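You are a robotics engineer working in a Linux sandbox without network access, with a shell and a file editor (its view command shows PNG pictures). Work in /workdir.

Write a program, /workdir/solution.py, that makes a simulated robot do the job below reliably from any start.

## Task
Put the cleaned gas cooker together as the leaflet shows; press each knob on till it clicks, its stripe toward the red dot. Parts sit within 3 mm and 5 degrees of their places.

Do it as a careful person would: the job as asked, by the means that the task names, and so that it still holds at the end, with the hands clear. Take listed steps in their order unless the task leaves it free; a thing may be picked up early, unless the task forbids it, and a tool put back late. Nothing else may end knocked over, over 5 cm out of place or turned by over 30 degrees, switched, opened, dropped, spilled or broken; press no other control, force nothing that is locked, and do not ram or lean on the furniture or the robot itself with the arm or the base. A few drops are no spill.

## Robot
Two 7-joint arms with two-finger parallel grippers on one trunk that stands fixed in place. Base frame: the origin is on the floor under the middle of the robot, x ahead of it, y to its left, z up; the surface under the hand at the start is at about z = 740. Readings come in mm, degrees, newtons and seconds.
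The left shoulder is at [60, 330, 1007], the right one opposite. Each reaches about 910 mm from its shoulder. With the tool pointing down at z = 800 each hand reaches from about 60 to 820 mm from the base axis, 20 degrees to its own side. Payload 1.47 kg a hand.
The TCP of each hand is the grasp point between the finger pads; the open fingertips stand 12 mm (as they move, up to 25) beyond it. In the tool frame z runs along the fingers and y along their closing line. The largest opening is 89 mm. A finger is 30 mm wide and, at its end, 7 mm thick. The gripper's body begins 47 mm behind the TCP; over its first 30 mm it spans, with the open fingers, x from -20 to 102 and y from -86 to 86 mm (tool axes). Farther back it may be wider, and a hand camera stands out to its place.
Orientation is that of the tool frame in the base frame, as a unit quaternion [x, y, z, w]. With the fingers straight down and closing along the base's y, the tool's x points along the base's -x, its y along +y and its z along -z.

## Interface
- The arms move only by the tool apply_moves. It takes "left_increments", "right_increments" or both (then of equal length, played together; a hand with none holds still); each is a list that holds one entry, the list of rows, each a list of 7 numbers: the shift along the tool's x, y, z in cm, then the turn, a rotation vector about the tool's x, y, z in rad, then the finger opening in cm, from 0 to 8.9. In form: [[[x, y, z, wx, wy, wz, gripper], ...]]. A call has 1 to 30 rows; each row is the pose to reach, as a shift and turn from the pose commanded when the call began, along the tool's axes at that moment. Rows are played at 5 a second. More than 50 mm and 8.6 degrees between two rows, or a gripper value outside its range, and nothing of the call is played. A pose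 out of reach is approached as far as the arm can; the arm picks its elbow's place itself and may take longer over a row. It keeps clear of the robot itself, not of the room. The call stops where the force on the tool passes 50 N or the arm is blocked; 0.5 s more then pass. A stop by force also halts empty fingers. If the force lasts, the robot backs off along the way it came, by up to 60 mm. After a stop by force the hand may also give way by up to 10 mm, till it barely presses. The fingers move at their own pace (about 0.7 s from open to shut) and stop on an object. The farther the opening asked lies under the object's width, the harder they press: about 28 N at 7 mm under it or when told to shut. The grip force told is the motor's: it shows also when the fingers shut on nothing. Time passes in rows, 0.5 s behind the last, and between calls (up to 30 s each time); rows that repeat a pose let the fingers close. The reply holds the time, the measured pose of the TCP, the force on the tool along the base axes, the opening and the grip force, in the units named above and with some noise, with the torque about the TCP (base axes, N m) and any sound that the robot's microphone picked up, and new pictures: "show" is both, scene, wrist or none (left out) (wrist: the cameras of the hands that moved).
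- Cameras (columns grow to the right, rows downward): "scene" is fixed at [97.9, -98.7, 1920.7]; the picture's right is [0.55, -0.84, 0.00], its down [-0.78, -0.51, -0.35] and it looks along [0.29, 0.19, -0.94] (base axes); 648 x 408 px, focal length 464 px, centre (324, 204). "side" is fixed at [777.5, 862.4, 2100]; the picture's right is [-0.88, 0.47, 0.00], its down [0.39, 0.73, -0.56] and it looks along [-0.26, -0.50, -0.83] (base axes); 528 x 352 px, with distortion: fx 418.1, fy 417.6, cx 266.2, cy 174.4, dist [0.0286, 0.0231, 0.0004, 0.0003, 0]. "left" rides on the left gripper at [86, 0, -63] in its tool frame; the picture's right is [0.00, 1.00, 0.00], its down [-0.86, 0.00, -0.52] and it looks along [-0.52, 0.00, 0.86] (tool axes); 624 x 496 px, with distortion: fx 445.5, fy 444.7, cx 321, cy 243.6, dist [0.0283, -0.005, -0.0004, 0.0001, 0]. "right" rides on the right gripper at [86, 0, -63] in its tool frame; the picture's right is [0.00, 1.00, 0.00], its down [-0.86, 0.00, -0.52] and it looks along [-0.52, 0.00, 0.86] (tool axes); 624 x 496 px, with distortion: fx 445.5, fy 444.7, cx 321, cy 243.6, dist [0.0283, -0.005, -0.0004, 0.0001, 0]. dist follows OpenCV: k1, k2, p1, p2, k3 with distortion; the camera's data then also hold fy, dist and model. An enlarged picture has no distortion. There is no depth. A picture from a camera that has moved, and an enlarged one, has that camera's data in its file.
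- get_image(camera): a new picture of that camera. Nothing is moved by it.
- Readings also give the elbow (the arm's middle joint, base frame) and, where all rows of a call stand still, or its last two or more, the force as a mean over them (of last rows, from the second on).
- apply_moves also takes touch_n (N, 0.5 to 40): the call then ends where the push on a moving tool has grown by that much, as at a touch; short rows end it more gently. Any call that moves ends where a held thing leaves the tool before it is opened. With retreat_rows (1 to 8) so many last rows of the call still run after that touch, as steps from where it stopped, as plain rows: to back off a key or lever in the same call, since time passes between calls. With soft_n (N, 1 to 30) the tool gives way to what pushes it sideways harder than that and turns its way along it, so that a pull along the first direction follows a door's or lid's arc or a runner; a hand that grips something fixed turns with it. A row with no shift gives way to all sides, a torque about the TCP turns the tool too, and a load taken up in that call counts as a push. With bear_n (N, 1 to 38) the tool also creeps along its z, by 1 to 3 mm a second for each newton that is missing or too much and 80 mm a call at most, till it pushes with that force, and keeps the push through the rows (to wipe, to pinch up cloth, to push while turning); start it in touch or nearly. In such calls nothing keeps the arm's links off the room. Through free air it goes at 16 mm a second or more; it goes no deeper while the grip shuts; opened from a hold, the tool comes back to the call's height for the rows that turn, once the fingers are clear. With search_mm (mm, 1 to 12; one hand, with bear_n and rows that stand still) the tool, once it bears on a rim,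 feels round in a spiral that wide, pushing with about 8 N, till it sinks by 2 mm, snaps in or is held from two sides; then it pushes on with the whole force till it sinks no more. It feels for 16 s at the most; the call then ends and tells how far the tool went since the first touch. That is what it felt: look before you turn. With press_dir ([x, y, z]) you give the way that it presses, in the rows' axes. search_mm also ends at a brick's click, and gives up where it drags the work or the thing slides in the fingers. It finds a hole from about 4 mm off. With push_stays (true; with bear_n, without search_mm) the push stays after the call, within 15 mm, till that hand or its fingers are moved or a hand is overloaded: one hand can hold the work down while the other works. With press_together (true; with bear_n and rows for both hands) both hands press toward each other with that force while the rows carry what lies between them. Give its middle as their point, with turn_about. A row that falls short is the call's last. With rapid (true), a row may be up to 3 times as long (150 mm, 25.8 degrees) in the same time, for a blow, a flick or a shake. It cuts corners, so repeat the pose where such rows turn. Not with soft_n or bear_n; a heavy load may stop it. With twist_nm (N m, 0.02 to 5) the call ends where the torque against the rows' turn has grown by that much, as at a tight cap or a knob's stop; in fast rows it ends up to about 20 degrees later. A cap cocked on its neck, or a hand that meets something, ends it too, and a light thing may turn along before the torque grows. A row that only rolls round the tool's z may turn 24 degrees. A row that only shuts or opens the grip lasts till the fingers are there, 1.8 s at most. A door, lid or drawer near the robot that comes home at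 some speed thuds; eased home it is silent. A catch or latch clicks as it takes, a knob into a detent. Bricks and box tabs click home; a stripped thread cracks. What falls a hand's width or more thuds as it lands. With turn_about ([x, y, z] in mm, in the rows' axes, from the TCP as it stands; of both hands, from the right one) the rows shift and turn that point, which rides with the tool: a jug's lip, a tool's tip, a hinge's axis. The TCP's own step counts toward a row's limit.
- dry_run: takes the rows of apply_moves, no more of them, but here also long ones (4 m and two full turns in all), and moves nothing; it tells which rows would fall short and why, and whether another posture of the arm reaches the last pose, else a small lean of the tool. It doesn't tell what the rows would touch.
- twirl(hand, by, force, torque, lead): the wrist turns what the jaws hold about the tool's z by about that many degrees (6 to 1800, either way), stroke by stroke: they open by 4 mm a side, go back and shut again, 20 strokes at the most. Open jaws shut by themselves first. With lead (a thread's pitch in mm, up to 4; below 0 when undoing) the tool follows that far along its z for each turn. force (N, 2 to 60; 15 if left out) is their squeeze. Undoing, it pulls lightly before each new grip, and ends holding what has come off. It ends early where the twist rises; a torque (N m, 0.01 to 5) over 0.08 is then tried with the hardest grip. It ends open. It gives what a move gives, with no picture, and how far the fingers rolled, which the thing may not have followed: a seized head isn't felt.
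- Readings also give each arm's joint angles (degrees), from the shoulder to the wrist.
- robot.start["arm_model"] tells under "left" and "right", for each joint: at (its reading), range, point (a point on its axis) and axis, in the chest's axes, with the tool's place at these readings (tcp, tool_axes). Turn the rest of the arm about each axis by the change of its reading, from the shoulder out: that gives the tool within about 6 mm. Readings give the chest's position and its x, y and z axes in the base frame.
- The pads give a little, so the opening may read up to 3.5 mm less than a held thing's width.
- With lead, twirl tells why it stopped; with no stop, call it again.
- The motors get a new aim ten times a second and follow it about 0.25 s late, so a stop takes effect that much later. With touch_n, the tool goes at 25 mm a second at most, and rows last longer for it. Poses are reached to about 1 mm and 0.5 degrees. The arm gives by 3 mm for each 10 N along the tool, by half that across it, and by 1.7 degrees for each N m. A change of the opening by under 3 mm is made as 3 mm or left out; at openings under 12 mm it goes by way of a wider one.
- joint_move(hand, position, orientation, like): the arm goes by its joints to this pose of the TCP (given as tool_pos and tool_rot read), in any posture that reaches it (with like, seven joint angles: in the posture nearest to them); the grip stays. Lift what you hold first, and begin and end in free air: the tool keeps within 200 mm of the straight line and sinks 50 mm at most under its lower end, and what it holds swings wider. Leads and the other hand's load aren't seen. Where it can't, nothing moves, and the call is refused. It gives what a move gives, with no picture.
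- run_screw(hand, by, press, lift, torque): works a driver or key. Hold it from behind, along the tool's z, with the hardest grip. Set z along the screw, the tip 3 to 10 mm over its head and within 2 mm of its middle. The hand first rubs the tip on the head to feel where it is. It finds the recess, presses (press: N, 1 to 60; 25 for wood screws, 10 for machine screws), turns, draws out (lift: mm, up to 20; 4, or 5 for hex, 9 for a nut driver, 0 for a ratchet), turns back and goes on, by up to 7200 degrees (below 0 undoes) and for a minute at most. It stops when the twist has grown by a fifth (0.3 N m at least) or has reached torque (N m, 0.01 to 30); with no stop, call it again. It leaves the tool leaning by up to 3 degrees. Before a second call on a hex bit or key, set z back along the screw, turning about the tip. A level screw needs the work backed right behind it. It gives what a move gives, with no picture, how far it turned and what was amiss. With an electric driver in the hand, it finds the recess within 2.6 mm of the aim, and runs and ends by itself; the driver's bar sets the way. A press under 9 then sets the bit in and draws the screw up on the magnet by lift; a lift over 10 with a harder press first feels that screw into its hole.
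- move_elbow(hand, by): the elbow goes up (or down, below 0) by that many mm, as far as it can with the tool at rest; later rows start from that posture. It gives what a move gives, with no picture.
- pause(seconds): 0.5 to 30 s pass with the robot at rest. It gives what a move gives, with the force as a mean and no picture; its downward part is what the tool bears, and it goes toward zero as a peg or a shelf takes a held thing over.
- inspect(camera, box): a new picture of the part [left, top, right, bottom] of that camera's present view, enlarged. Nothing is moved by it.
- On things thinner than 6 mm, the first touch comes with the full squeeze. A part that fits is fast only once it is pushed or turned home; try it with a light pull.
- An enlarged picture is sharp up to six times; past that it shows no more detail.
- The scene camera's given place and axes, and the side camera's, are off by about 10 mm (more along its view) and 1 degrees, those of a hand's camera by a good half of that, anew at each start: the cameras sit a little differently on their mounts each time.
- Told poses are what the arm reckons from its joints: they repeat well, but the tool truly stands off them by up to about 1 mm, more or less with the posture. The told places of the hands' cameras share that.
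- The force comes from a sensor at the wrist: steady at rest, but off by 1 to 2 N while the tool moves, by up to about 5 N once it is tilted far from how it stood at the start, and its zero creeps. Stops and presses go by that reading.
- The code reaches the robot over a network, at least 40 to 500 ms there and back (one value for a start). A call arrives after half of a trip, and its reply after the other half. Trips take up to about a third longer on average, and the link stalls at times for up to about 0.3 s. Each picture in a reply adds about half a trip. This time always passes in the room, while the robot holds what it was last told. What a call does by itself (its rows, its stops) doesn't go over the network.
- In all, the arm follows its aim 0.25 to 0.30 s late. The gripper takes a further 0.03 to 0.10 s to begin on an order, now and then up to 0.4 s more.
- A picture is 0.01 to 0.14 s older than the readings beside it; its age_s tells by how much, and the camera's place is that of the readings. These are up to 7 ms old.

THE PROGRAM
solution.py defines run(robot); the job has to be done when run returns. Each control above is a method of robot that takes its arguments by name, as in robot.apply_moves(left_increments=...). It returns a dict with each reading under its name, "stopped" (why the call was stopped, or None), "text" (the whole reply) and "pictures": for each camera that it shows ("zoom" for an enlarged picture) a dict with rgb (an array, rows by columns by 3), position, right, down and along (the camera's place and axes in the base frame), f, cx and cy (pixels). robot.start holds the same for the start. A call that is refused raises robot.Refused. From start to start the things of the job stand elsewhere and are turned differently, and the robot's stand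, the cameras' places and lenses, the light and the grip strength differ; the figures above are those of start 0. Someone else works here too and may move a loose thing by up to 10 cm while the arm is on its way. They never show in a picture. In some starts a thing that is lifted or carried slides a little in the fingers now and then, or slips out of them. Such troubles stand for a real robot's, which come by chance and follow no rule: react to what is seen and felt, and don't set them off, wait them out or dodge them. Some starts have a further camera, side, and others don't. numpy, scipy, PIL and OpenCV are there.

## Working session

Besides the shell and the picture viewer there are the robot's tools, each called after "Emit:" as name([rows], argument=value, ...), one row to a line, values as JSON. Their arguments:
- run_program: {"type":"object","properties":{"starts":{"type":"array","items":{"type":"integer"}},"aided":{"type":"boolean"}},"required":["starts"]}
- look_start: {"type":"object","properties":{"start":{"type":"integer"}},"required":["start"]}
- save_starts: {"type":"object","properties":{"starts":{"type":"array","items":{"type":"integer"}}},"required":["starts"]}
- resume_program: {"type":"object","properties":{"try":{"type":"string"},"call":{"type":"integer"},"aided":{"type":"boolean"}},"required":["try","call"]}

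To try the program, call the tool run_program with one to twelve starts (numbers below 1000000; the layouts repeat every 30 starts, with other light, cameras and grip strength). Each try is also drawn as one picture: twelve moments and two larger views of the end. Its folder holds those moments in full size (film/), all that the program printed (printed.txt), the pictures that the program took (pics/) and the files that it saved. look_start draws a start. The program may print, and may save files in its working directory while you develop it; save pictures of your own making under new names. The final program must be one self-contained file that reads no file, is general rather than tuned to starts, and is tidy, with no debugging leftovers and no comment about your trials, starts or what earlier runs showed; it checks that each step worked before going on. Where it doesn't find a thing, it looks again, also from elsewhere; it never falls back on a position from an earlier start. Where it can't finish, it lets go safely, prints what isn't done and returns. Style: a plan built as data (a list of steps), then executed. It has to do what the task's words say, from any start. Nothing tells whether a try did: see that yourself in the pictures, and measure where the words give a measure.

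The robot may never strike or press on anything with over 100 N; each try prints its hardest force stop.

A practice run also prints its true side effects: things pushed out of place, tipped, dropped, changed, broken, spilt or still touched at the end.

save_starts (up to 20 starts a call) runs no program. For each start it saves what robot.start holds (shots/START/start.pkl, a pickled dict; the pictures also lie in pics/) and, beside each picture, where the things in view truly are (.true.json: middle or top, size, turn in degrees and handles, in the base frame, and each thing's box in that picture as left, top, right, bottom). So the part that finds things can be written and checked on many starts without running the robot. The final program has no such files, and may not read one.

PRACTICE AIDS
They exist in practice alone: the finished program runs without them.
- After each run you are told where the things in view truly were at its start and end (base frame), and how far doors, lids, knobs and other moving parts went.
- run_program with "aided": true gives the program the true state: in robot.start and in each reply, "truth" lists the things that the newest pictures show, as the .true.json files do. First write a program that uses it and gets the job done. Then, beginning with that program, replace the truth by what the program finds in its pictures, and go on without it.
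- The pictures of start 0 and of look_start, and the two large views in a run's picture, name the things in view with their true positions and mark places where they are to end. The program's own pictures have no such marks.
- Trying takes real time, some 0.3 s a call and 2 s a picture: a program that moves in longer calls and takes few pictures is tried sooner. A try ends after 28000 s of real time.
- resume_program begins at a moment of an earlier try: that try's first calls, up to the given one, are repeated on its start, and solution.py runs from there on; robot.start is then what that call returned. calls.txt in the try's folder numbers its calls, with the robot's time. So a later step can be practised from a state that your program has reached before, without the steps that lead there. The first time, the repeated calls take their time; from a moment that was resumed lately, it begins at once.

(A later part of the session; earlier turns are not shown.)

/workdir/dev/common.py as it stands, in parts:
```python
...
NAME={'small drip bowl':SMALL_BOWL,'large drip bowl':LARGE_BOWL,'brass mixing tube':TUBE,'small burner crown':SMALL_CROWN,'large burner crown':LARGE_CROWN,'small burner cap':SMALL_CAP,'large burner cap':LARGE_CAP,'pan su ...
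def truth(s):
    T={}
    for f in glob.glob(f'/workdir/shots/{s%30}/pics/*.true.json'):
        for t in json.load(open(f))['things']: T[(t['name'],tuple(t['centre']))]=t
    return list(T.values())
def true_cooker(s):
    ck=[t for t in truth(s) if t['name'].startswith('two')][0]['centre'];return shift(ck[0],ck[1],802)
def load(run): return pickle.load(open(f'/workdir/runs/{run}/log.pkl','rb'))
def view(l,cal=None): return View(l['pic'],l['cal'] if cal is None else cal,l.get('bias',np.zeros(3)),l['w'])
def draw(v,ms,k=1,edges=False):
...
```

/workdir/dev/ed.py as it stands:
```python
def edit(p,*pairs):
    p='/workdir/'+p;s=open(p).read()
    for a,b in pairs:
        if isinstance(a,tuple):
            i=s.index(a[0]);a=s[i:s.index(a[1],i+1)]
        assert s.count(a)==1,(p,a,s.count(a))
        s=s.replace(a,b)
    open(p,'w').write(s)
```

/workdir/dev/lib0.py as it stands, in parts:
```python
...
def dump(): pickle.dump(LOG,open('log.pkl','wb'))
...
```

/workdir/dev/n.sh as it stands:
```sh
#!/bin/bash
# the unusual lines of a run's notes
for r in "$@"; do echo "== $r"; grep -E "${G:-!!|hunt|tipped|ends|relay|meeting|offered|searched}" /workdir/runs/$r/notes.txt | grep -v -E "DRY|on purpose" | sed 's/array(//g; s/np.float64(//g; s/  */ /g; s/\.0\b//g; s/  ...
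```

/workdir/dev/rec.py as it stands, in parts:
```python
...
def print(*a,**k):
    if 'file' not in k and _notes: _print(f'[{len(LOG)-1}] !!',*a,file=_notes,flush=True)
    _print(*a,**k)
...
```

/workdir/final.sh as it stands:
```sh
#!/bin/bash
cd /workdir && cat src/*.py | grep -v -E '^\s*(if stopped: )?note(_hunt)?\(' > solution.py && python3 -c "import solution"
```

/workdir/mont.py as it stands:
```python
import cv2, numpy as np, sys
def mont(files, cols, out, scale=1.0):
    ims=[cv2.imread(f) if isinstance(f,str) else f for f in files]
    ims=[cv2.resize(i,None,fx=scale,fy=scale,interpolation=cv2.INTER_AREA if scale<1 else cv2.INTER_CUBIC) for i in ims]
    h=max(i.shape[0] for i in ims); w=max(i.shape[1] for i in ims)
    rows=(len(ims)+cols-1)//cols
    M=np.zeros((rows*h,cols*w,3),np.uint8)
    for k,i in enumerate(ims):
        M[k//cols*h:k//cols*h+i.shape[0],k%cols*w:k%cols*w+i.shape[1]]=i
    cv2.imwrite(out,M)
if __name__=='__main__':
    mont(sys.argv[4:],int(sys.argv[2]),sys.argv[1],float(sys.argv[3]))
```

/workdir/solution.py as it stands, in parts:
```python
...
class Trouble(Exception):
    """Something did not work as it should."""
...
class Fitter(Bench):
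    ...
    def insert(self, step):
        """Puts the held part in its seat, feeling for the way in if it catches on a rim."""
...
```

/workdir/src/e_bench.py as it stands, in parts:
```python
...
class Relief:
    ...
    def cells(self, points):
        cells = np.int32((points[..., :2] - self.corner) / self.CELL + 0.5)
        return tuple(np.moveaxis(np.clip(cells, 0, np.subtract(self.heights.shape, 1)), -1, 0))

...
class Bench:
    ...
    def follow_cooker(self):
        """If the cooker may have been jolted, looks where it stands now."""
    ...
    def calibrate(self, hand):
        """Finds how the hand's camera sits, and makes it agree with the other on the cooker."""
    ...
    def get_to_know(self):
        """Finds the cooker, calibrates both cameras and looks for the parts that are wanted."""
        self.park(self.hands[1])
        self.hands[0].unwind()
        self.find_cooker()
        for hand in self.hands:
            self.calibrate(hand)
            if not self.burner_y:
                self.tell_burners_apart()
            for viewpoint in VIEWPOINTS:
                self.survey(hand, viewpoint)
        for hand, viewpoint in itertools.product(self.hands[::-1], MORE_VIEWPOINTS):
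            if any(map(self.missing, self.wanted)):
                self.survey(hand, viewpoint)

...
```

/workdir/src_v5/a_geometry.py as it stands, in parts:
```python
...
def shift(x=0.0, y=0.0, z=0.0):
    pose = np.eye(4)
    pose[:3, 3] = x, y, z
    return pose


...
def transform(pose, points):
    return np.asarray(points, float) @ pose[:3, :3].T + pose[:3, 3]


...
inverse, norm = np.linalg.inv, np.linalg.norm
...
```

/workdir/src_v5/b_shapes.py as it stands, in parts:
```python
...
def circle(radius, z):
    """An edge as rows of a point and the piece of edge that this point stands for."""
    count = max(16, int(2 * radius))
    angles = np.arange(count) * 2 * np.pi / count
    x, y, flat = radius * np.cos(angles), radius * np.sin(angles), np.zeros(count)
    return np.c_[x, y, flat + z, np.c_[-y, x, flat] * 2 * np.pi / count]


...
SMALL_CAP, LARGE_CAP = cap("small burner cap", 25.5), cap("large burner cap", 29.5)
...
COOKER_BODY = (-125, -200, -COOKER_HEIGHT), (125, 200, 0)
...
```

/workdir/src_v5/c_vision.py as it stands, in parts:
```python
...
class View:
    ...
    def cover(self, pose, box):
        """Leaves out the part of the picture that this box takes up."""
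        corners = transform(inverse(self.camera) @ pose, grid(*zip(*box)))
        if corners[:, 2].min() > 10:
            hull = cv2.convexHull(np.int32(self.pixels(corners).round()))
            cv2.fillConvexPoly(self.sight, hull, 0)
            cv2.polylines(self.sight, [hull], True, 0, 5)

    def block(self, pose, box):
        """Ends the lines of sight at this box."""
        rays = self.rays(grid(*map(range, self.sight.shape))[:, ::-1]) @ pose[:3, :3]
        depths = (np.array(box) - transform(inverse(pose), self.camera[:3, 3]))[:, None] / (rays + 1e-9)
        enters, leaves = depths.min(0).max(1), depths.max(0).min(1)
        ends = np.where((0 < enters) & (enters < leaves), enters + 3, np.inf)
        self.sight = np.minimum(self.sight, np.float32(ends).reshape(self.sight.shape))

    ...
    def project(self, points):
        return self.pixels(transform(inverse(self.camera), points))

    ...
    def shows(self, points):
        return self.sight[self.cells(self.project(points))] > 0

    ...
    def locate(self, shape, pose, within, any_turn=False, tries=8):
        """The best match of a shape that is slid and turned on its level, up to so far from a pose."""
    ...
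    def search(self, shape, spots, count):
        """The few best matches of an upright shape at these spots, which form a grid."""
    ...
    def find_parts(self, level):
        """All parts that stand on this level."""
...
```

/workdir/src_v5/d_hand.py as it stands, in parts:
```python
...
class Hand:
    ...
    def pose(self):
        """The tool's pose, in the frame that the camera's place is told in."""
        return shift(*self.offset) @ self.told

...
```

```bash
cd /workdir; cat > dev/t26.py <<'E'
import json,glob,cv2,numpy as np
tiles=[]
for s in range(20):
    for f in sorted(glob.glob(f'shots/{s}/pics/*.true.json')):
        j=json.load(open(f))
        L=j if isinstance(j,list) else j.get('things',j)
        for t in L:
            if 'leaflet' in t['name']:
                box=[v for k,v in t.items() if 'box' in k][0]
                print(s,f.split('/')[-1],box,t.get('size'))
E
python3 dev/t26.py | head -40
```

```text
6 000_left.true.json [-3, 402, 9, 417] [420.0, 193.0, 265.0]
6 000_right.true.json [181, 304, 646, 502] [420.0, 193.0, 265.0]
6 000_scene.true.json [199, 0, 386, 119] [420.0, 193.0, 265.0]
6 000_side.true.json [-5, 131, 147, 330] [420.0, 193.0, 265.0]
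12 000_left.true.json [-4, 278, 254, 502] [420.0, 193.0, 265.0]
12 000_right.true.json [301, 291, 646, 502] [420.0, 193.0, 265.0]
12 000_scene.true.json [305, 7, 484, 165] [420.0, 193.0, 265.0]
12 000_side.true.json [87, 60, 236, 195] [420.0, 193.0, 265.0]
15 000_left.true.json [-4, 331, 339, 502] [420.0, 193.0, 265.0]
15 000_right.true.json [162, 280, 646, 502] [420.0, 193.0, 265.0]
15 000_scene.true.json [195, 0, 364, 123] [420.0, 193.0, 265.0]
15 000_side.true.json [50, 60, 198, 201] [420.0, 193.0, 265.0]
18 000_left.true.json [-4, 344, 378, 502] [420.0, 193.0, 265.0]
18 000_right.true.json [244, 326, 646, 502] [420.0, 193.0, 265.0]
18 000_scene.true.json [146, 0, 354, 132] [420.0, 193.0, 265.0]
18 000_side.true.json [283, 33, 406, 180] [420.0, 193.0, 265.0]
```

View /workdir/runs/032_start102/film.png

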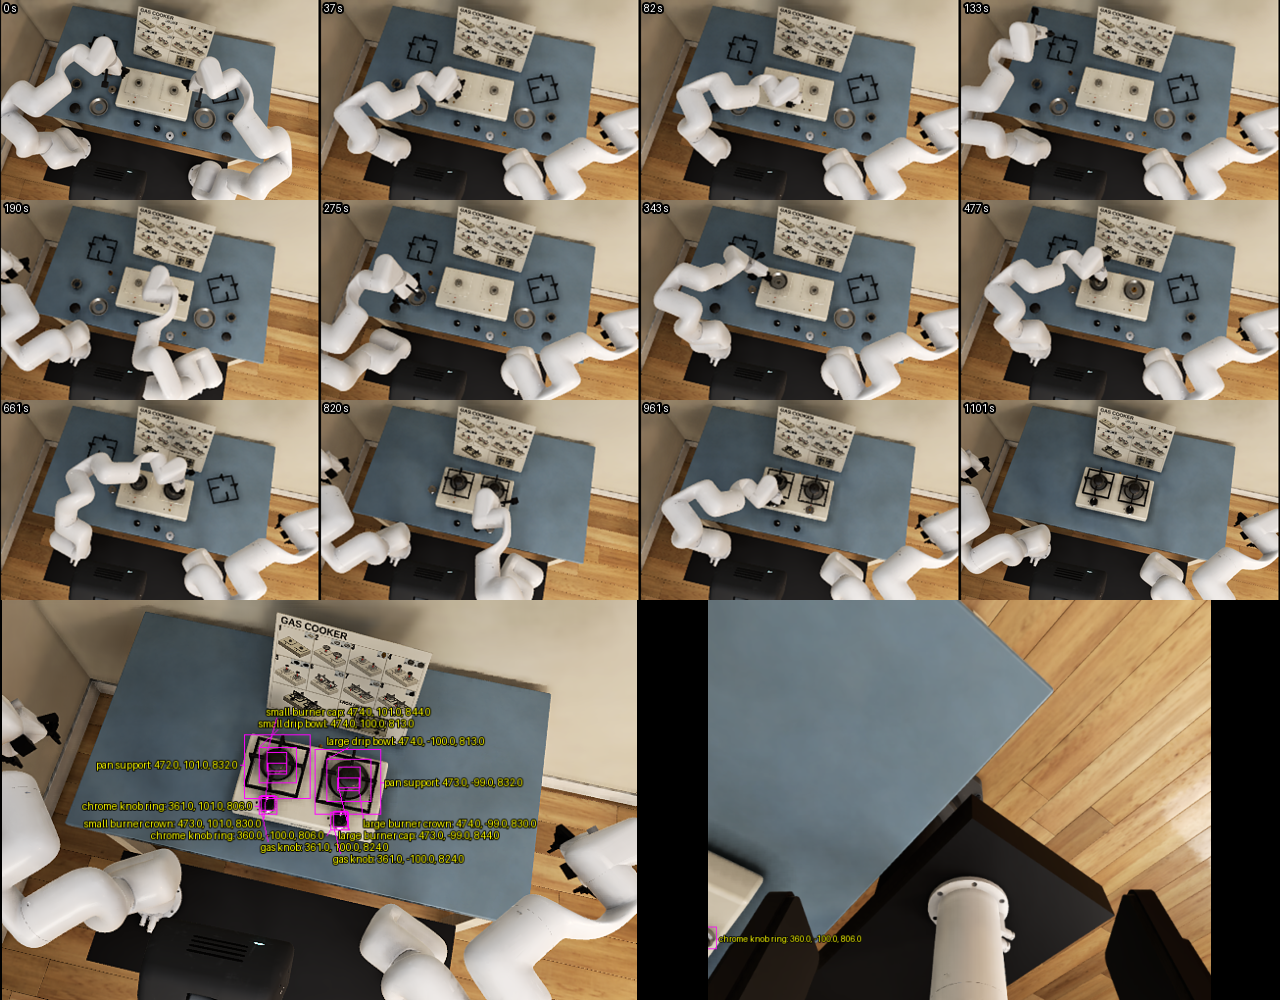

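```bash
cd /workdir; cat > dev/t26.py <<'E'
import json,glob,cv2,numpy as np
tiles=[]
for d in ['032_start94','032_start96','032_start99','032_start100','032_start102','032_start103']:
    im=cv2.imread(sorted(glob.glob(f'runs/{d}/film/*.png'))[-1]); print(im.shape)
    tiles.append(cv2.resize(im[:im.shape[0]//2,im.shape[1]//4:im.shape[1]*3//4+40],(640,400),interpolation=cv2.INTER_CUBIC))
cv2.imwrite('v/a.png',np.vstack([np.hstack(tiles[i:i+2]) for i in (0,2,4)]))
E
python3 dev/t26.py; ls runs/00[1-3]*/pics | head -40
```

```text
(400, 640, 3)
(400, 640, 3)
(400, 640, 3)
(400, 640, 3)
(400, 640, 3)
(400, 640, 3)ls: cannot access 'runs/00[1-3]*/pics': No such file or directory
```

View /workdir/v/a.png

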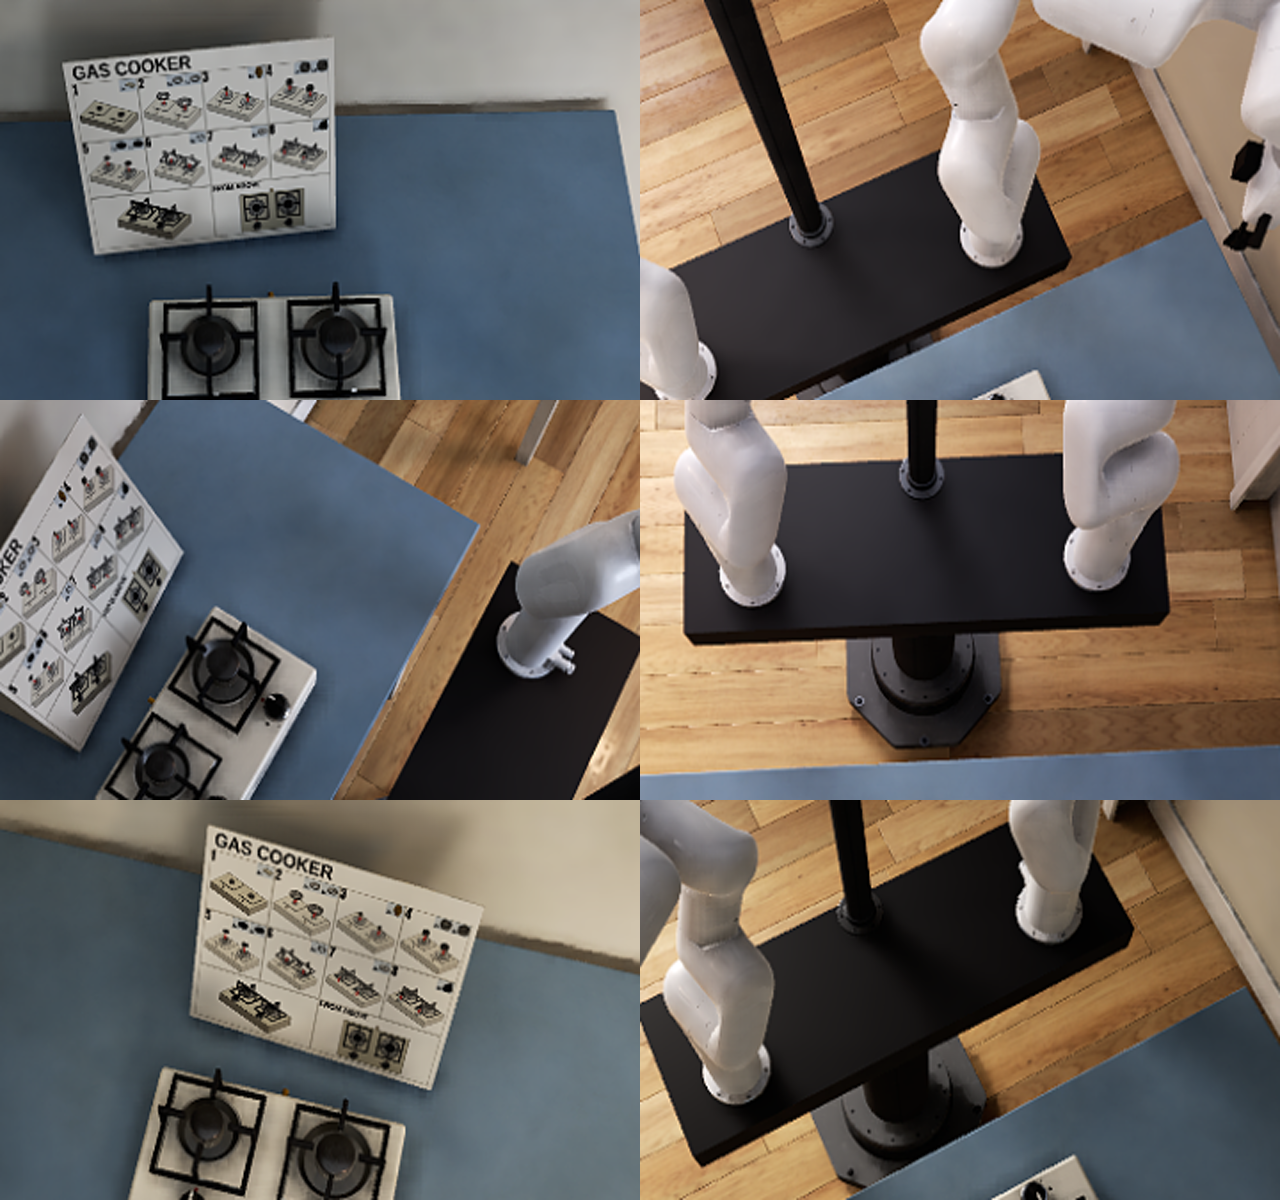

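```bash
cd /workdir; cp -r src src_v6; ./final.sh; wc solution.py; awk 'length>105' solution.py; grep -n -E 'note\(|note_|\.last\b|truth|open\(|pickle|start[0-9]|TODO|debug' solution.py; python3 -m pyflakes solution.py 2>&1 | head; python3 - <<'E'
import ast,re
src=open('/workdir/solution.py').read()
tree=ast.parse(src)
names=set()
for n in ast.walk(tree):
    if isinstance(n,(ast.FunctionDef,ast.ClassDef)): names.add(n.name)
    if isinstance(n,ast.Name) and isinstance(n.ctx,ast.Store): names.add(n.id)
    if isinstance(n,ast.Attribute) and isinstance(n.ctx,ast.Store): names.add(n.attr)
    if isinstance(n,ast.arg): names.add(n.arg)
print('used once only:',[n for n in names if len(re.findall(r'\b'+n+r'\b',src))<2])
E
grep -n '#' solution.py | grep -v -- '-----'
```

```text
 1684  9519 82147 solution.py
python3.13: No module named pyflakes
used once only: []
285:# The cooker's origin is the middle of its top; x points from the knobs to the burners.
812:# Spots to look down on, in the cooker's axes, for the left hand; the right hand mirrors them.
815:# Spots round which a lost part is sought, in the cooker's axes: two sweeps over the whole table.
817:# Views for calibration: the spot's y in the cooker's axes, the roll, the tilt and the distance.
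820:# Changes that may bring a view within reach, the least first: of roll, of tilt, and a lean to the robot.
1213:# tool: the tool's pose in the part's axes; opening: for coming and going; width: when gripped.
1250:# The width and height at which a part is taken if it has tipped over or stands in a tight place.
1307:# A part goes to x and z in the cooker's axes, at its burner's y. depth is how far it slides in,
1308:# and slack how far above its seat it may come to a stop without having caught on a rim.
```

```bash
cd /workdir; python3 - <<'E'
import sys; sys.path.insert(0,'dev')
from ed import edit
edit('src/e_bench.py',("""        for hand in self.hands:
            self.calibrate(hand)
            if not self.burner_y:""","""        for hand in self.hands:
            try:
                self.calibrate(hand)
            except Trouble:
                self.jolted = True
                self.follow_cooker()
                self.calibrate(hand)
            if not self.burner_y:"""))
E
cat > dev/calfail.py <<'E'

_fc=fit_camera;_n=[0]
def fit_camera(s,c):
    _n[0]+=1
    if _n[0] in (1,3): print('injected calibration failure'); raise Trouble('injected')
    return _fc(s,c)
E
./build.sh dev/rec.py dev/calfail.py; grep -n -A12 'self.find_cooker()$' solution.py | sed -n 14,34p
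```

```text
--
1131:        self.find_cooker()
1132-        for hand in self.hands:
1133-            try:
1134-                self.calibrate(hand)
1135-            except Trouble:
1136-                self.jolted = True
1137-                self.follow_cooker()
1138-                self.calibrate(hand)
1139-            if not self.burner_y:
1140-                self.tell_burners_apart()
1141-            for viewpoint in VIEWPOINTS:
1142-                self.survey(hand, viewpoint)
1143-        for hand, viewpoint in itertools.product(self.hands[::-1], MORE_VIEWPOINTS):
```

Emit:
run_program(starts=[104,105], aided=true)

```text
start 104: the program ran to its end; ended at 1178 s after 546 calls; force stops 0; side effects: none; picture: runs/033_start104/film.png
truly, at the start (base frame, mm): small drip bowl middle [481.0, 444.0, 747.0], turned 85.0 degrees; brass mixing tube middle [391.0, 9.0, 756.0], turned -127.0 degrees; small burner crown middle [389.0, -117.0, 753.0], turned -110.0 degrees; small burner cap middle [489.0, -379.0, 748.0], turned 5.0 degrees; pan support middle [631.0, 477.0, 770.0], turned -2.0 degrees; chrome knob ring middle [366.0, 273.0, 744.0], turned -124.0 degrees; large drip bowl middle [529.0, -203.0, 747.0], turned -106.0 degrees; brass mixing tube middle [362.0, -264.0, 756.0], turned -61.0 degrees; large burner crown middle [570.0, 635.0, 753.0], turned 162.0 degrees; large burner cap middle [429.0, 603.0, 748.0], turned 3.0 degrees; pan support middle [722.0, -235.0, 770.0], turned 24.0 degrees; chrome knob ring middle [327.0, -27.0, 744.0], turned 81.0 degrees; gas knob middle [345.0, 198.0, 753.0], turned 79.0 degrees; gas knob middle [377.0, 84.0, 753.0], turned 89.0 degrees; two-ring gas cooker middle [555.0, 150.0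, 782.0], turned -90.0 degrees
truly, at the end (base frame, mm): small drip bowl middle [572.0, 249.0, 813.0], turned 48.0 degrees; small burner crown middle [572.0, 249.0, 830.0], turned -64.0 degrees; small burner cap middle [573.0, 249.0, 844.0], turned 174.0 degrees; pan support middle [573.0, 250.0, 832.0], turned -1.0 degrees; chrome knob ring middle [461.0, 250.0, 806.0], turned -148.0 degrees; large drip bowl middle [572.0, 50.0, 813.0], turned -94.0 degrees; brass mixing tube middle [572.0, 250.0, 824.0], turned -21.0 degrees; large burner crown middle [572.0, 49.0, 830.0], turned 99.0 degrees; large burner cap middle [571.0, 49.0, 844.0], turned -56.0 degrees; pan support middle [572.0, 50.0, 832.0], turned -1.0 degrees; chrome knob ring middle [461.0, 50.0, 806.0], turned 45.0 degrees; gas knob middle [460.0, 50.0, 824.0], turned -91.0 degrees; gas knob middle [461.0, 250.0, 824.0], turned -91.0 degrees
injected calibration failure
injected calibration failure
large drip bowl: stopped in row 5 (right hand): the held thing left the tool; the commanded pose is now the measured one
cpu 117 pictures 123

start 105: the program ran to its end; ended at 2737 s after 725 calls; force stops 0; side effects: none; picture: runs/033_start105/film.png
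truly, at the start (base frame, mm): small drip bowl middle [272.0, 449.0, 747.0], turned -94.0 degrees; brass mixing tube middle [550.0, 556.0, 756.0], turned 136.0 degrees; small burner crown middle [412.0, -379.0, 753.0], turned 98.0 degrees; small burner cap middle [297.0, -395.0, 748.0], turned -147.0 degrees; pan support middle [572.0, 426.0, 770.0], turned -6.0 degrees; chrome knob ring middle [270.0, 311.0, 744.0], turned 43.0 degrees; large drip bowl middle [388.0, -198.0, 747.0], turned -74.0 degrees; brass mixing tube middle [240.0, -101.0, 756.0], turned 4.0 degrees; large burner crown middle [294.0, 585.0, 753.0], turned 3.0 degrees; large burner cap middle [413.0, 434.0, 748.0], turned -178.0 degrees; pan support middle [692.0, -254.0, 770.0], turned -76.0 degrees; chrome knob ring middle [237.0, -24.0, 744.0], turned -5.0 degrees; gas knob middle [240.0, 161.0, 753.0], turned -89.0 degrees; gas knob middle [288.0, 42.0, 753.0], turned 29.0 degrees; two-ring gas cooker middle [455.0, 100.0, 782.0], turned -90.0 degrees
truly, at the end (base frame, mm): small drip bowl middle [473.0, 199.0, 813.0], turned -118.0 degrees; brass mixing tube middle [474.0, 200.0, 824.0], turned 99.0 degrees; small burner crown middle [474.0, 200.0, 830.0], turned 154.0 degrees; small burner cap middle [297.0, -395.0, 748.0], turned -147.0 degrees; pan support middle [572.0, 426.0, 770.0], turned -6.0 degrees; chrome knob ring middle [270.0, 311.0, 744.0], turned 43.0 degrees; large drip bowl middle [474.0, 0.0, 813.0], turned -63.0 degrees; brass mixing tube middle [473.0, 0.0, 824.0], turned -8.0 degrees; large burner crown middle [472.0, 0.0, 830.0], turned -79.0 degrees; large burner cap middle [413.0, 434.0, 748.0], turned -178.0 degrees; pan support middle [642.0, -248.0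, 770.0], turned -77.0 degrees; chrome knob ring middle [237.0, -24.0, 744.0], turned -5.0 degrees; gas knob middle [240.0, 161.0, 753.0], turned -89.0 degrees; gas knob middle [288.0, 42.0, 753.0], turned 29.0 degrees
injected calibration failure
injected calibration failure
small burner cap: it was not found
Not done: the small burner cap of the small burner
Not done: the large burner cap of the large burner
Not done: the pan support of the small burner
Not done: the pan support of the large burner
Not done: the knob ring of the large burner
Not done: the knob ring of the small burner
Not done: the knob of the small burner
Not done: the knob of the large burner
cpu 1174 pictures 177
```

```bash
cd /workdir; G='.' W=230 dev/n.sh 033_start105 | grep -v -E 'seat0|seat1|gripped|lowered| in \[' | head -90; cat dev/show.py
```

```text
== 033_start105
[7] !! injected calibration failure
[8] follow cooker share 0.30 seen 1.00 [ 2.8 -4.3 0. 0. 0. -0.4]
[10] follow cooker share 0.29 seen 1.00 [ 1.6 2.1 0. 0. 0. -0.3]
[28] !! injected calibration failure
[29] follow cooker share 0.80 seen 1.00 [-0.2 0. 0. 0. 0. -0. ]
[53] cooker [454.4 99.1 802.2] -0.09 {small: 100, large: -100} [([-2.8, -2.6, 9. , 0.3, -0.1, -0.1]), [0., 0., 0.]), [ 0.1, -0.4, 0.1])), ([ 2.1, -0.2, -5.9, -0.5, -0.5, -0.2]), [-1.1, -2.1, -0.6]), [-0.8, -0.6, -0.1]))] 16
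[53] direct small bowl left [271.3 448.3 740.2] 37.00000000000003
[54] see small bowl share 0.89 seen 0.91 [-0.2 -0.3 0. 0. 0. -0. ]
[55] see small bowl share 0.80 seen 0.83 [ 0.2 0.3 0. 0. 0. -0. ]
[56] held small bowl share 0.80 seen 0.80 [-0.6 -0.2 -0.3 0.2 -0.2 -0.1]
[57] direct large bowl right [ 386.5 -199.1 740.2] 36.99999999999998
[58] see large bowl share 0.81 seen 0.89 [-0.6 -0.1 0. 0. 0. -0. ]
[59] see large bowl share 0.85 seen 0.87 [-0. 0.1 0. 0. 0. -0. ]
[60] held large bowl share 0.76 seen 0.81 [-0.4 -0.2 -0.2 0.2 -0.2 -0.1]
[61] direct mixing tube right [ 238.4 -101.3 740.2] 0
[62] see mixing tube share 0.77 seen 1.00 [ 0.6 -0.8 0. 0. 0. 0. ]
[63] see mixing tube share 0.80 seen 1.00 [ 0.1 -0. 0. 0. 0. 0. ]
[64] held mixing tube share 0.82 seen 0.56 [-1.2 -0.2 -1. -0.4 0.7 -0.1]
[65] direct mixing tube left [549.6 555.3 740.2] 0
[66] see mixing tube share 0.81 seen 1.00 [ 0.3 -0.3 0. 0. 0. -0. ]
[67] see mixing tube share 0.84 seen 1.00 [ 0. -0.1 0. 0. 0. -0. ]
[68] held mixing tube share 0.82 seen 0.62 [-1.1 -0.2 -0.7 -0.1 0.7 0. ]
[69] direct large crown left [293.7 584.6 740.2] 0
[70] see large crown share 0.87 seen 1.00 [ 0.5 -0.5 0. 0. 0. -0. ]
[71] see large crown share 0.84 seen 0.82 [ 0.3 -0.1 0. 0. 0. -0. ]
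[72] held large crown share 0.80 seen 0.65 [-0.7 -0.2 -0.4 -0.2 0.1 -0. ]
[73] direct small crown right [ 410.5 -379.9 740.2] 0
[74] see small crown share 0.86 seen 1.00 [ 0.8 0.5 0. 0. 0. -0.2]
[75] see small crown share 0.87 seen 1.00 [0. 0.1 0. 0. 0. 0. ]
[76] held small crown share 0.84 seen 0.83 [-0.6 0.1 -0.4 0.4 0.1 -0.2]
[79] hunt small cap [454.4 99.1 770.2] scan [] truth [[297, -395, 748]]
[81] hunt small cap [474.2 -10.9 770.2] scan [] truth [[297, -395, 748]]
[83] hunt small cap [474.6 209.1 770.2] scan [] truth [[297, -395, 748]]
[85] hunt small cap [254.6 209.4 770.2] scan [[269. 306. 762.] l148 e0.29] truth [[297, -395, 748]]
[88] hunt small cap [268.8 305.7 762.5] examine [[269. 313. 756.] l159 e0.04] truth [[297, -395, 748]]
[90] hunt small cap [254.2 -10.6 770.2] scan [[243. -22. 761.] l30 e0.32] truth [[297, -395, 748]]
[93] hunt small cap [242.7 -22.2 761.1] examine [[238. -23. 755.] l1 e0.23] truth [[297, -395, 748]]
[95] hunt small cap [694.2 -11.3 770.2] scan [] truth [[297, -395, 748]]
[97] hunt small cap [694.6 208.7 770.2] scan [] truth [[297, -395, 748]]
[99] hunt small cap [ 473.9 -230.9 770.2] scan [] truth [[297, -395, 748]]
[101] hunt small cap [474.9 429.1 770.2] scan [[415. 435. 766.] l25 e0.23] truth [[297, -395, 748]]
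[104] hunt small cap [415.5 435. 766.4] examine [[411. 428. 760.] l14 e-0.01] truth [[297, -395, 748]]
[106] hunt small cap [ 253.9 -230.6 770.2] scan [] truth [[297, -395, 748]]
[108] hunt small cap [254.9 429.4 770.2] scan [[267. 313. 761.] l39 e0.20] truth [[297, -395, 748]]
[111] hunt small cap [267.2 313.3 760.8] examine [[267. 308. 756.] l27 e-0.03] truth [[297, -395, 748]]
[113] hunt small cap [ 693.9 -231.3 770.2] scan [] truth [[297, -395, 748]]
[115] hunt small cap [694.9 428.7 770.2] scan [] truth [[297, -395, 748]]
[117] hunt small cap [ 473.5 -450.9 770.2] scan [] truth [[297, -395, 748]]
[119] hunt small cap [475.3 649.1 770.2] scan [] truth [[297, -395, 748]]
[121] hunt small cap [ 253.5 -450.6 770.2] scan [[ 288. -399. 765.] l11 e0.26] truth [[297, -395, 748]]
[124] hunt small cap [ 288.3 -399.3 765.5] examine [[ 296. -394. 761.] l170 e0.13] truth [[297, -395, 748]]
[126] hunt small cap [255.3 649.4 770.2] scan [] truth [[297, -395, 748]]
[128] hunt small cap [695.3 648.7 770.2] scan [] truth [[297, -395, 748]]
[130] hunt small cap [ 693.5 -451.3 770.2] scan [] truth [[297, -395, 748]]
[132] hunt small cap [344.4 99.3 770.2] scan [[238. -21. 754.] l6 e0.21] truth [[297, -395, 748]]
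[135] hunt small cap [237.7 -20.6 754.4] examine [[240. -24. 750.] l168 e-0.02] truth [[297, -395, 748]]
[137] hunt small cap [584.4 98.9 770.2] scan [] truth [[297, -395, 748]]
[139] hunt small cap [344.8 319.3 770.2] scan [[270. 310. 753.] l12 e0.04] truth [[297, -395, 748]]
[142] hunt small cap [270.3 310.3 753.4] examine [[271. 310. 748.] l178 e-0.13] truth [[297, -395, 748]]
[144] hunt small cap [ 344.1 -120.7 770.2] scan [[238. -32. 761.] l36 e0.24] truth [[297, -395, 748]]
[147] hunt small cap [237.9 -32. 761.1] examine [[235. -25. 758.] l28 e0.19] truth [[297, -395, 748]]
[149] hunt small cap [ 584.1 -121.1 770.2] scan [[ 666. -219. 749.] l6 e0.15] truth [[297, -395, 748]]
[152] hunt small cap [ 665.7 -219. 749.5] examine [] truth [[297, -395, 748]]
[154] hunt small cap [584.8 318.9 770.2] scan [] truth [[297, -395, 748]]
[156] hunt small cap [ 343.7 -340.7 770.2] scan [[ 301. -386. 773.] l51 e0.26] truth [[297, -395, 748]]
[159] hunt small cap [ 300.8 -385.7 773.2] examine [[ 292. -384. 775.] l70 e0.29] truth [[297, -395, 748]]
[161] hunt small cap [345.1 539.3 770.2] scan [[402. 444. 778.] l67 e0.22] truth [[297, -395, 748]]
[164] hunt small cap [402.4 444.3 777.9] examine [[404. 443. 773.] l61 e0.26] truth [[297, -395, 748]]
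[166] hunt small cap [ 583.7 -341.1 770.2] scan [] truth [[297, -395, 748]]
[168] hunt small cap [585.1 538.9 770.2] scan [] truth [[297, -395, 748]]
[170] hunt small cap [ 343.4 -560.7 770.2] scan [] truth [[297, -395, 748]]
[172] hunt small cap [345.5 759.3 770.2] scan [] truth [[297, -395, 748]]
[174] hunt small cap [ 583.4 -561.1 770.2] scan [] truth [[297, -395, 748]]
[176] hunt small cap [585.5 758.9 770.2] scan [] truth [[297, -395, 748]]
[176] !! small cap: it was not found
[176] !! Not done: the small cap of the small burner
[176] !! Not done: the large cap of the large burner
[176] !! Not done: the pan support of the small burner
[176] !! Not done: the pan support of the large burner
[176] !! Not done: the knob ring of the large burner
[176] !! Not done: the knob ring of the small burner
[176] !! Not done: the knob of the small burner
[176] !! Not done: the knob of the large burner
[176] !! cpu 1174 pictures 177
from common import *
run=sys.argv[1];L=load(run);SH={s.name:s for s in KINDS};ims=[]
for i in map(int,sys.argv[3:]):
    l=L[i];v=view(l);ms=[]
    for name,pose,exp,tag in l.get('matches',[])[-1:]:
        e=v.edges_in_sight(SH[name],pose);ag,sh=v.compare(e,pose,0.6)[:2];w=norm(e[:,3:],axis=1)
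        ms.append(Match(SH[name],pose,ag@w/max(sh@w,1),0,0))
    k=2 if 'z' in sys.argv[2] else 1
    a=draw(v,ms,k,edges='e' in sys.argv[2]) if 'r' not in sys.argv[2] else cv2.resize(v.rgb[...,::-1].copy(),None,fx=k,fy=k)
    if k==2:
        c=np.clip(v.project(middle(ms[0]))*2,[312,248],[936,744]).astype(int);a=a[c[1]-248:c[1]+248,c[0]-312:c[0]+312].copy()
    cv2.putText(a,f"{i} {l['side'][0]} {l['by'][0]}",(5,20),0,0.6,(0,255,0),2);ims.append(a)
mont(ims,min(len(ims),3 if len(ims)<7 else 4),'/workdir/v/a.png',0.8 if len(ims)<7 else 0.7)
```

View /workdir/runs/033_start105/film.png

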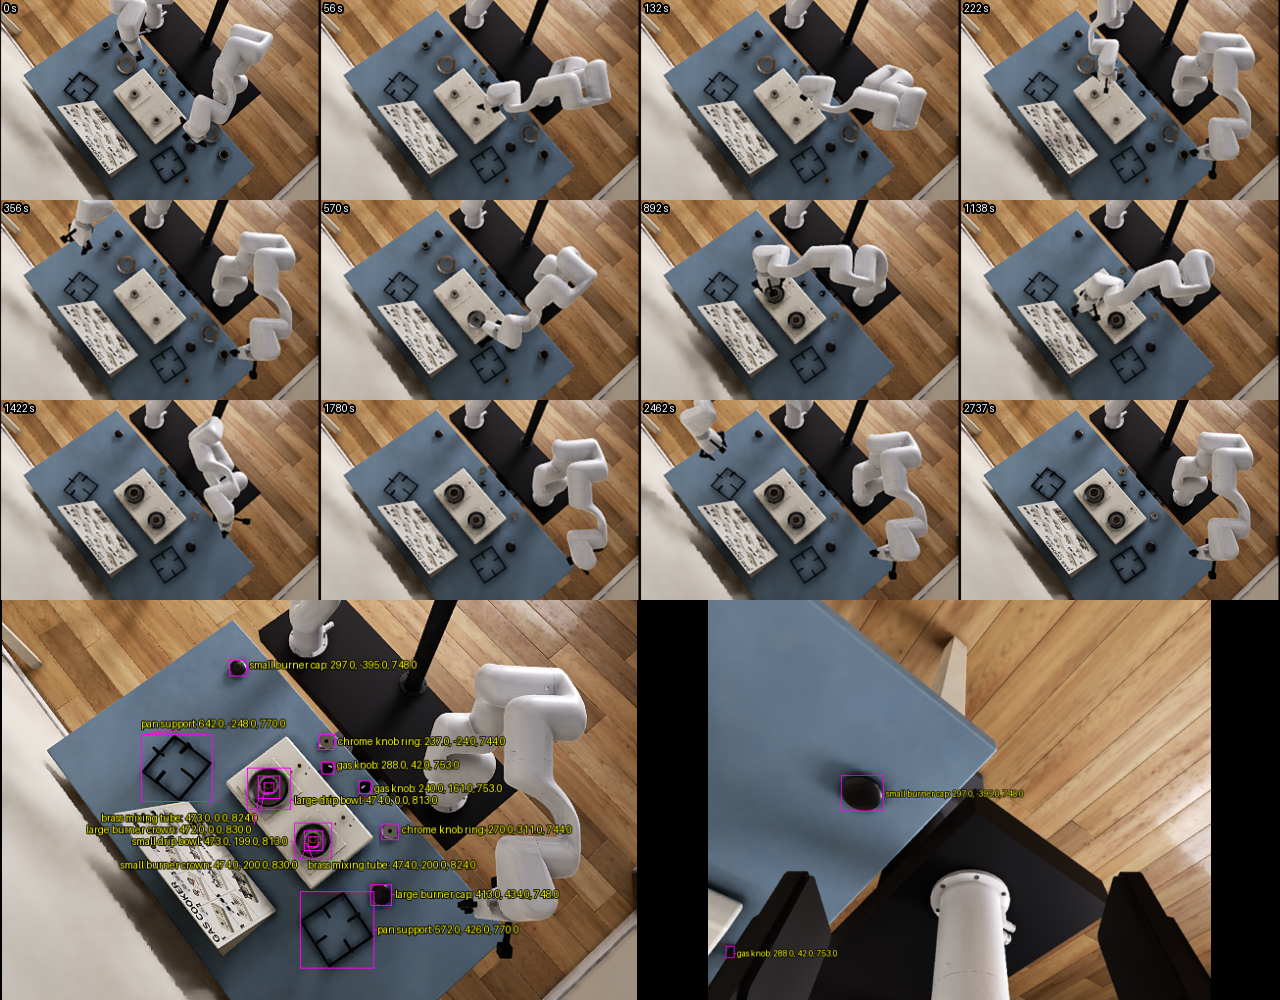

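```bash
cd /workdir; cat dev/common.py; cat > dev/t27.py <<'E'
from common import *
L=load('033_start105')
h=L[124]['hunt'];print([(n,p[:3,3].round(),f) for n,p,f in h['parts']])
cook=h['cooker'];table=cook[2,3]-62
for i,l in enumerate(L[:54]):
    if 'survey' in l['by']:
        v=view(l);v.block(cook,COOKER_BODY);v.cover(cook,COOKER_BODY)
        spot=np.array([296,-396,table])
        if not v.shows(spot[None])[0]: continue
        ms=[m for m in v.find_parts(table) if norm(m.pose[:3,3]-spot)<40]
        print(i,l['side'],v.project(spot).round(),[(m.shape.name,m.pose[:2,3].round(1),round(m.share,2),round(m.evidence)) for m in ms],'|',[(s.name,round((m:=v.locate(s,shift(*spot),6)).share,2),round(m.evidence)) for s in (SMALL_CAP,LARGE_CAP)])
E
cd dev; python3 t27.py
```

```text
import sys,pickle,json,glob,time,os
sys.path.insert(0,'/workdir')
for _f in sorted(glob.glob('/workdir/src/*.py')): exec(compile(open(_f).read(),_f,'exec'))
from mont import mont
np.set_printoptions(precision=2,suppress=True,linewidth=200)
NAME={'small drip bowl':SMALL_BOWL,'large drip bowl':LARGE_BOWL,'brass mixing tube':TUBE,'small burner crown':SMALL_CROWN,'large burner crown':LARGE_CROWN,'small burner cap':SMALL_CAP,'large burner cap':LARGE_CAP,'pan support':PAN_SUPPORT,'chrome knob ring':RING,'gas knob':KNOB}
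def truth(s):
    T={}
    for f in glob.glob(f'/workdir/shots/{s%30}/pics/*.true.json'):
        for t in json.load(open(f))['things']: T[(t['name'],tuple(t['centre']))]=t
    return list(T.values())
def true_cooker(s):
    ck=[t for t in truth(s) if t['name'].startswith('two')][0]['centre'];return shift(ck[0],ck[1],802)
def load(run): return pickle.load(open(f'/workdir/runs/{run}/log.pkl','rb'))
def view(l,cal=None): return View(l['pic'],l['cal'] if cal is None else cal,l.get('bias',np.zeros(3)),l['w'])
def draw(v,ms,k=1,edges=False):
    a=cv2.resize(np.ascontiguousarray(v.rgb[...,::-1]),None,fx=k,fy=k,interpolation=cv2.INTER_CUBIC)
    m=cv2.resize(v.sight,None,fx=k,fy=k,interpolation=cv2.INTER_NEAREST)==0
    a[m]=a[m]//2+np.uint8([0,0,60])
    if edges:
        p=np.unique(v.nearest_edge[...,:2].reshape(-1,2),axis=0);p=np.clip(((p+.5)*k).astype(int),0,v.size*k-1);a[p[:,1],p[:,0]]=(255,255,0)
    for m in ms:
        e=v.edges_in_sight(m.shape,m.pose);ag=v.compare(e,m.pose,0.6)[0];p=(v.project(transform(m.pose,e[:,:3]))+.5)*k
        for q,g in zip(p,ag): cv2.circle(a,(int(q[0]),int(q[1])),1,(0,255,0) if g>0.5 else (0,0,255),-1)
        cv2.putText(a,f'{m.shape.name[:1]}{m.shape.name.split()[-1]} {m.share:.2f} {m.evidence:.0f}',(int(p[:,0].min()),int(p[:,1].min())-2),0,0.5,(0,255,255),1)
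    return a
SURVEYS=['011_start1']+[f'012_start{s}' for s in range(2,10)]
[('small boss', array([473., 199., 806.]), True), ('large boss', array([472.,  -1., 806.]), True), ('knob', array([239., 160., 740.]), False), ('large burner cap', array([ 296., -395.,  740.]), False), ('knob ring', array([235., -25., 740.]), False), ('pan support', array([ 691., -255.,  740.]), False), ('knob ring', array([270., 311., 740.]), False), ('knob', array([288.,  42., 740.]), False), ('large burner cap', array([413., 434., 740.]), False), ('pan support', array([572., 425., 740.]), False), ('small drip bowl', array([473., 199., 806.]), True), ('large drip bowl', array([472.,  -1., 806.]), True), ('mixing tube', array([472.,  -1., 808.]), True), ('mixing tube', array([473., 199., 808.]), True), ('large burner crown', array([472.,  -1., 817.]), True), ('small burner crown', array([473., 199., 817.]), True)]
38 right [384. 217.] [('large burner cap', array([ 296.2, -394.9]), np.float64(0.59), 97)] | [('small burner cap', np.float64(0.53), 68), ('large burner cap', np.float64(0.6), 98)]
41 right [502. 119.] [('small burner cap', array([ 295.6, -395.1]), np.float64(0.55), 73)] | [('small burner cap', np.float64(0.55), 74), ('large burner cap', np.float64(0.39), 40)]
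42 right [444. 450.] [('small burner cap', array([ 296.5, -396.1]), np.float64(0.57), 77)] | [('small burner cap', np.float64(0.57), 77), ('large burner cap', np.float64(0.3), 13)]
43 right [302. 438.] [('small burner cap', array([ 300.4, -395.7]), np.float64(0.48), 56)] | [('small burner cap', np.float64(0.62), 89), ('large burner cap', np.float64(0.38), 36)]
44 right [281. 360.] [('large burner cap', array([ 295.4, -395.2]), np.float64(0.52), 75)] | [('small burner cap', np.float64(0.53), 68), ('large burner cap', np.float64(0.52), 75)]
```

```bash
cd /workdir/dev; cat > t28.py <<'E'
from common import *
L=load('033_start105')
cook=L[124]['hunt']['cooker'];table=cook[2,3]-62
ims=[]
for i in (38,41,44,122,123):
    v=view(L[i]);spot=np.array([296,-395.5,table])
    c=v.project(spot+(0,0,8));k=5 if i<100 else 2.5;r=int(150/k)
    for s in (None,SMALL_CAP,LARGE_CAP):
        a=draw(v,[] if s is None else [v.locate(s,shift(*spot),6)],int(k*2)//2 if k==5 else 3)
        kk=5 if k==5 else 3
        x,y=(c*kk).astype(int);a=cv2.copyMakeBorder(a,200,200,200,200,0)[y+200-125:y+200+125,x+200-125:x+200+125]
        ims.append(np.uint8(255*(a/255.)**0.7))
rows=[np.hstack(ims[j::3]) for j in range(3)]
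cv2.imwrite('/workdir/v/a.png',np.vstack(rows))
E
python3 t28.py
```

```text
(no output)
```

View /workdir/v/a.png

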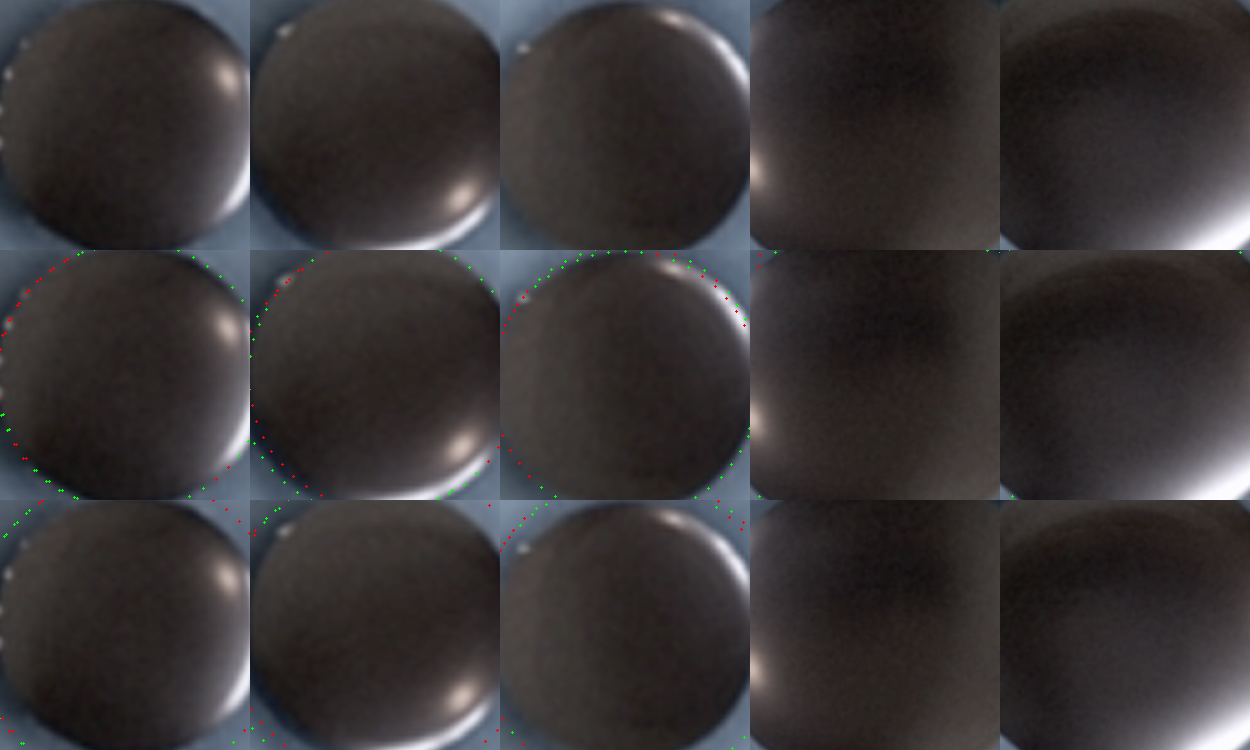

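```bash
cd /workdir/dev; cat > t29.py <<'E'
from common import *
import re
L=load('033_start105')
cook=L[124]['hunt']['cooker'];table=cook[2,3]-62
v=view(L[38]);m=v.locate(SMALL_CAP,shift(296,-395.5,table),6)
print('radial brightness',[(r,int(np.median(v.rgb.mean(2)[v.cells(v.project(transform(m.pose,circle(r,10)[:,:3])))]))) for r in range(21,35)])
out=[]
for d in sorted(glob.glob('/workdir/runs/0[2-3]*')):
    if not os.path.exists(d+'/log.pkl') or not os.path.exists(d+'/notes.txt'): continue
    s=int(d.split('start')[1]);run=d.split('/')[-1]
    mm=re.search(r'cooker \[\s*([-\d.]+)\s+([-\d.]+)\s+([-\d.]+)',open(d+'/notes.txt').read())
    if not mm: continue
    ck=np.array(list(map(float,mm.groups())));off=ck-true_cooker(s)[:3,3]
    L=load(run);T=truth(s)
    for i,l in enumerate(L[:60]):
        if 'survey' in l['by']:
            out.append(dict(run=run,i=i,l={k:l[k] for k in ('pic','cal','bias','w','side')},cooker=shift(*ck),truth=[(t['name'],np.r_[np.add(t['centre'][:2],off[:2]),ck[2]-62]) for t in T if t['name'] in NAME]))
    del L
print(len(out));pickle.dump(out,open('surveys.pkl','wb'))
E
time python3 t29.py; ls -la surveys.pkl
```

```text
radial brightness [(21, 27), (22, 28), (23, 29), (24, 29), (25, 36), (26, 53), (27, 66), (28, 69), (29, 73), (30, 77), (31, 81), (32, 86), (33, 89), (34, 92)]
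402
-rw-r--r-- 1 agent agent 373932685 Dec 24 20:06 surveys.pkl
real	0m8.341s
user	0m2.264s
sys	0m4.183s
```

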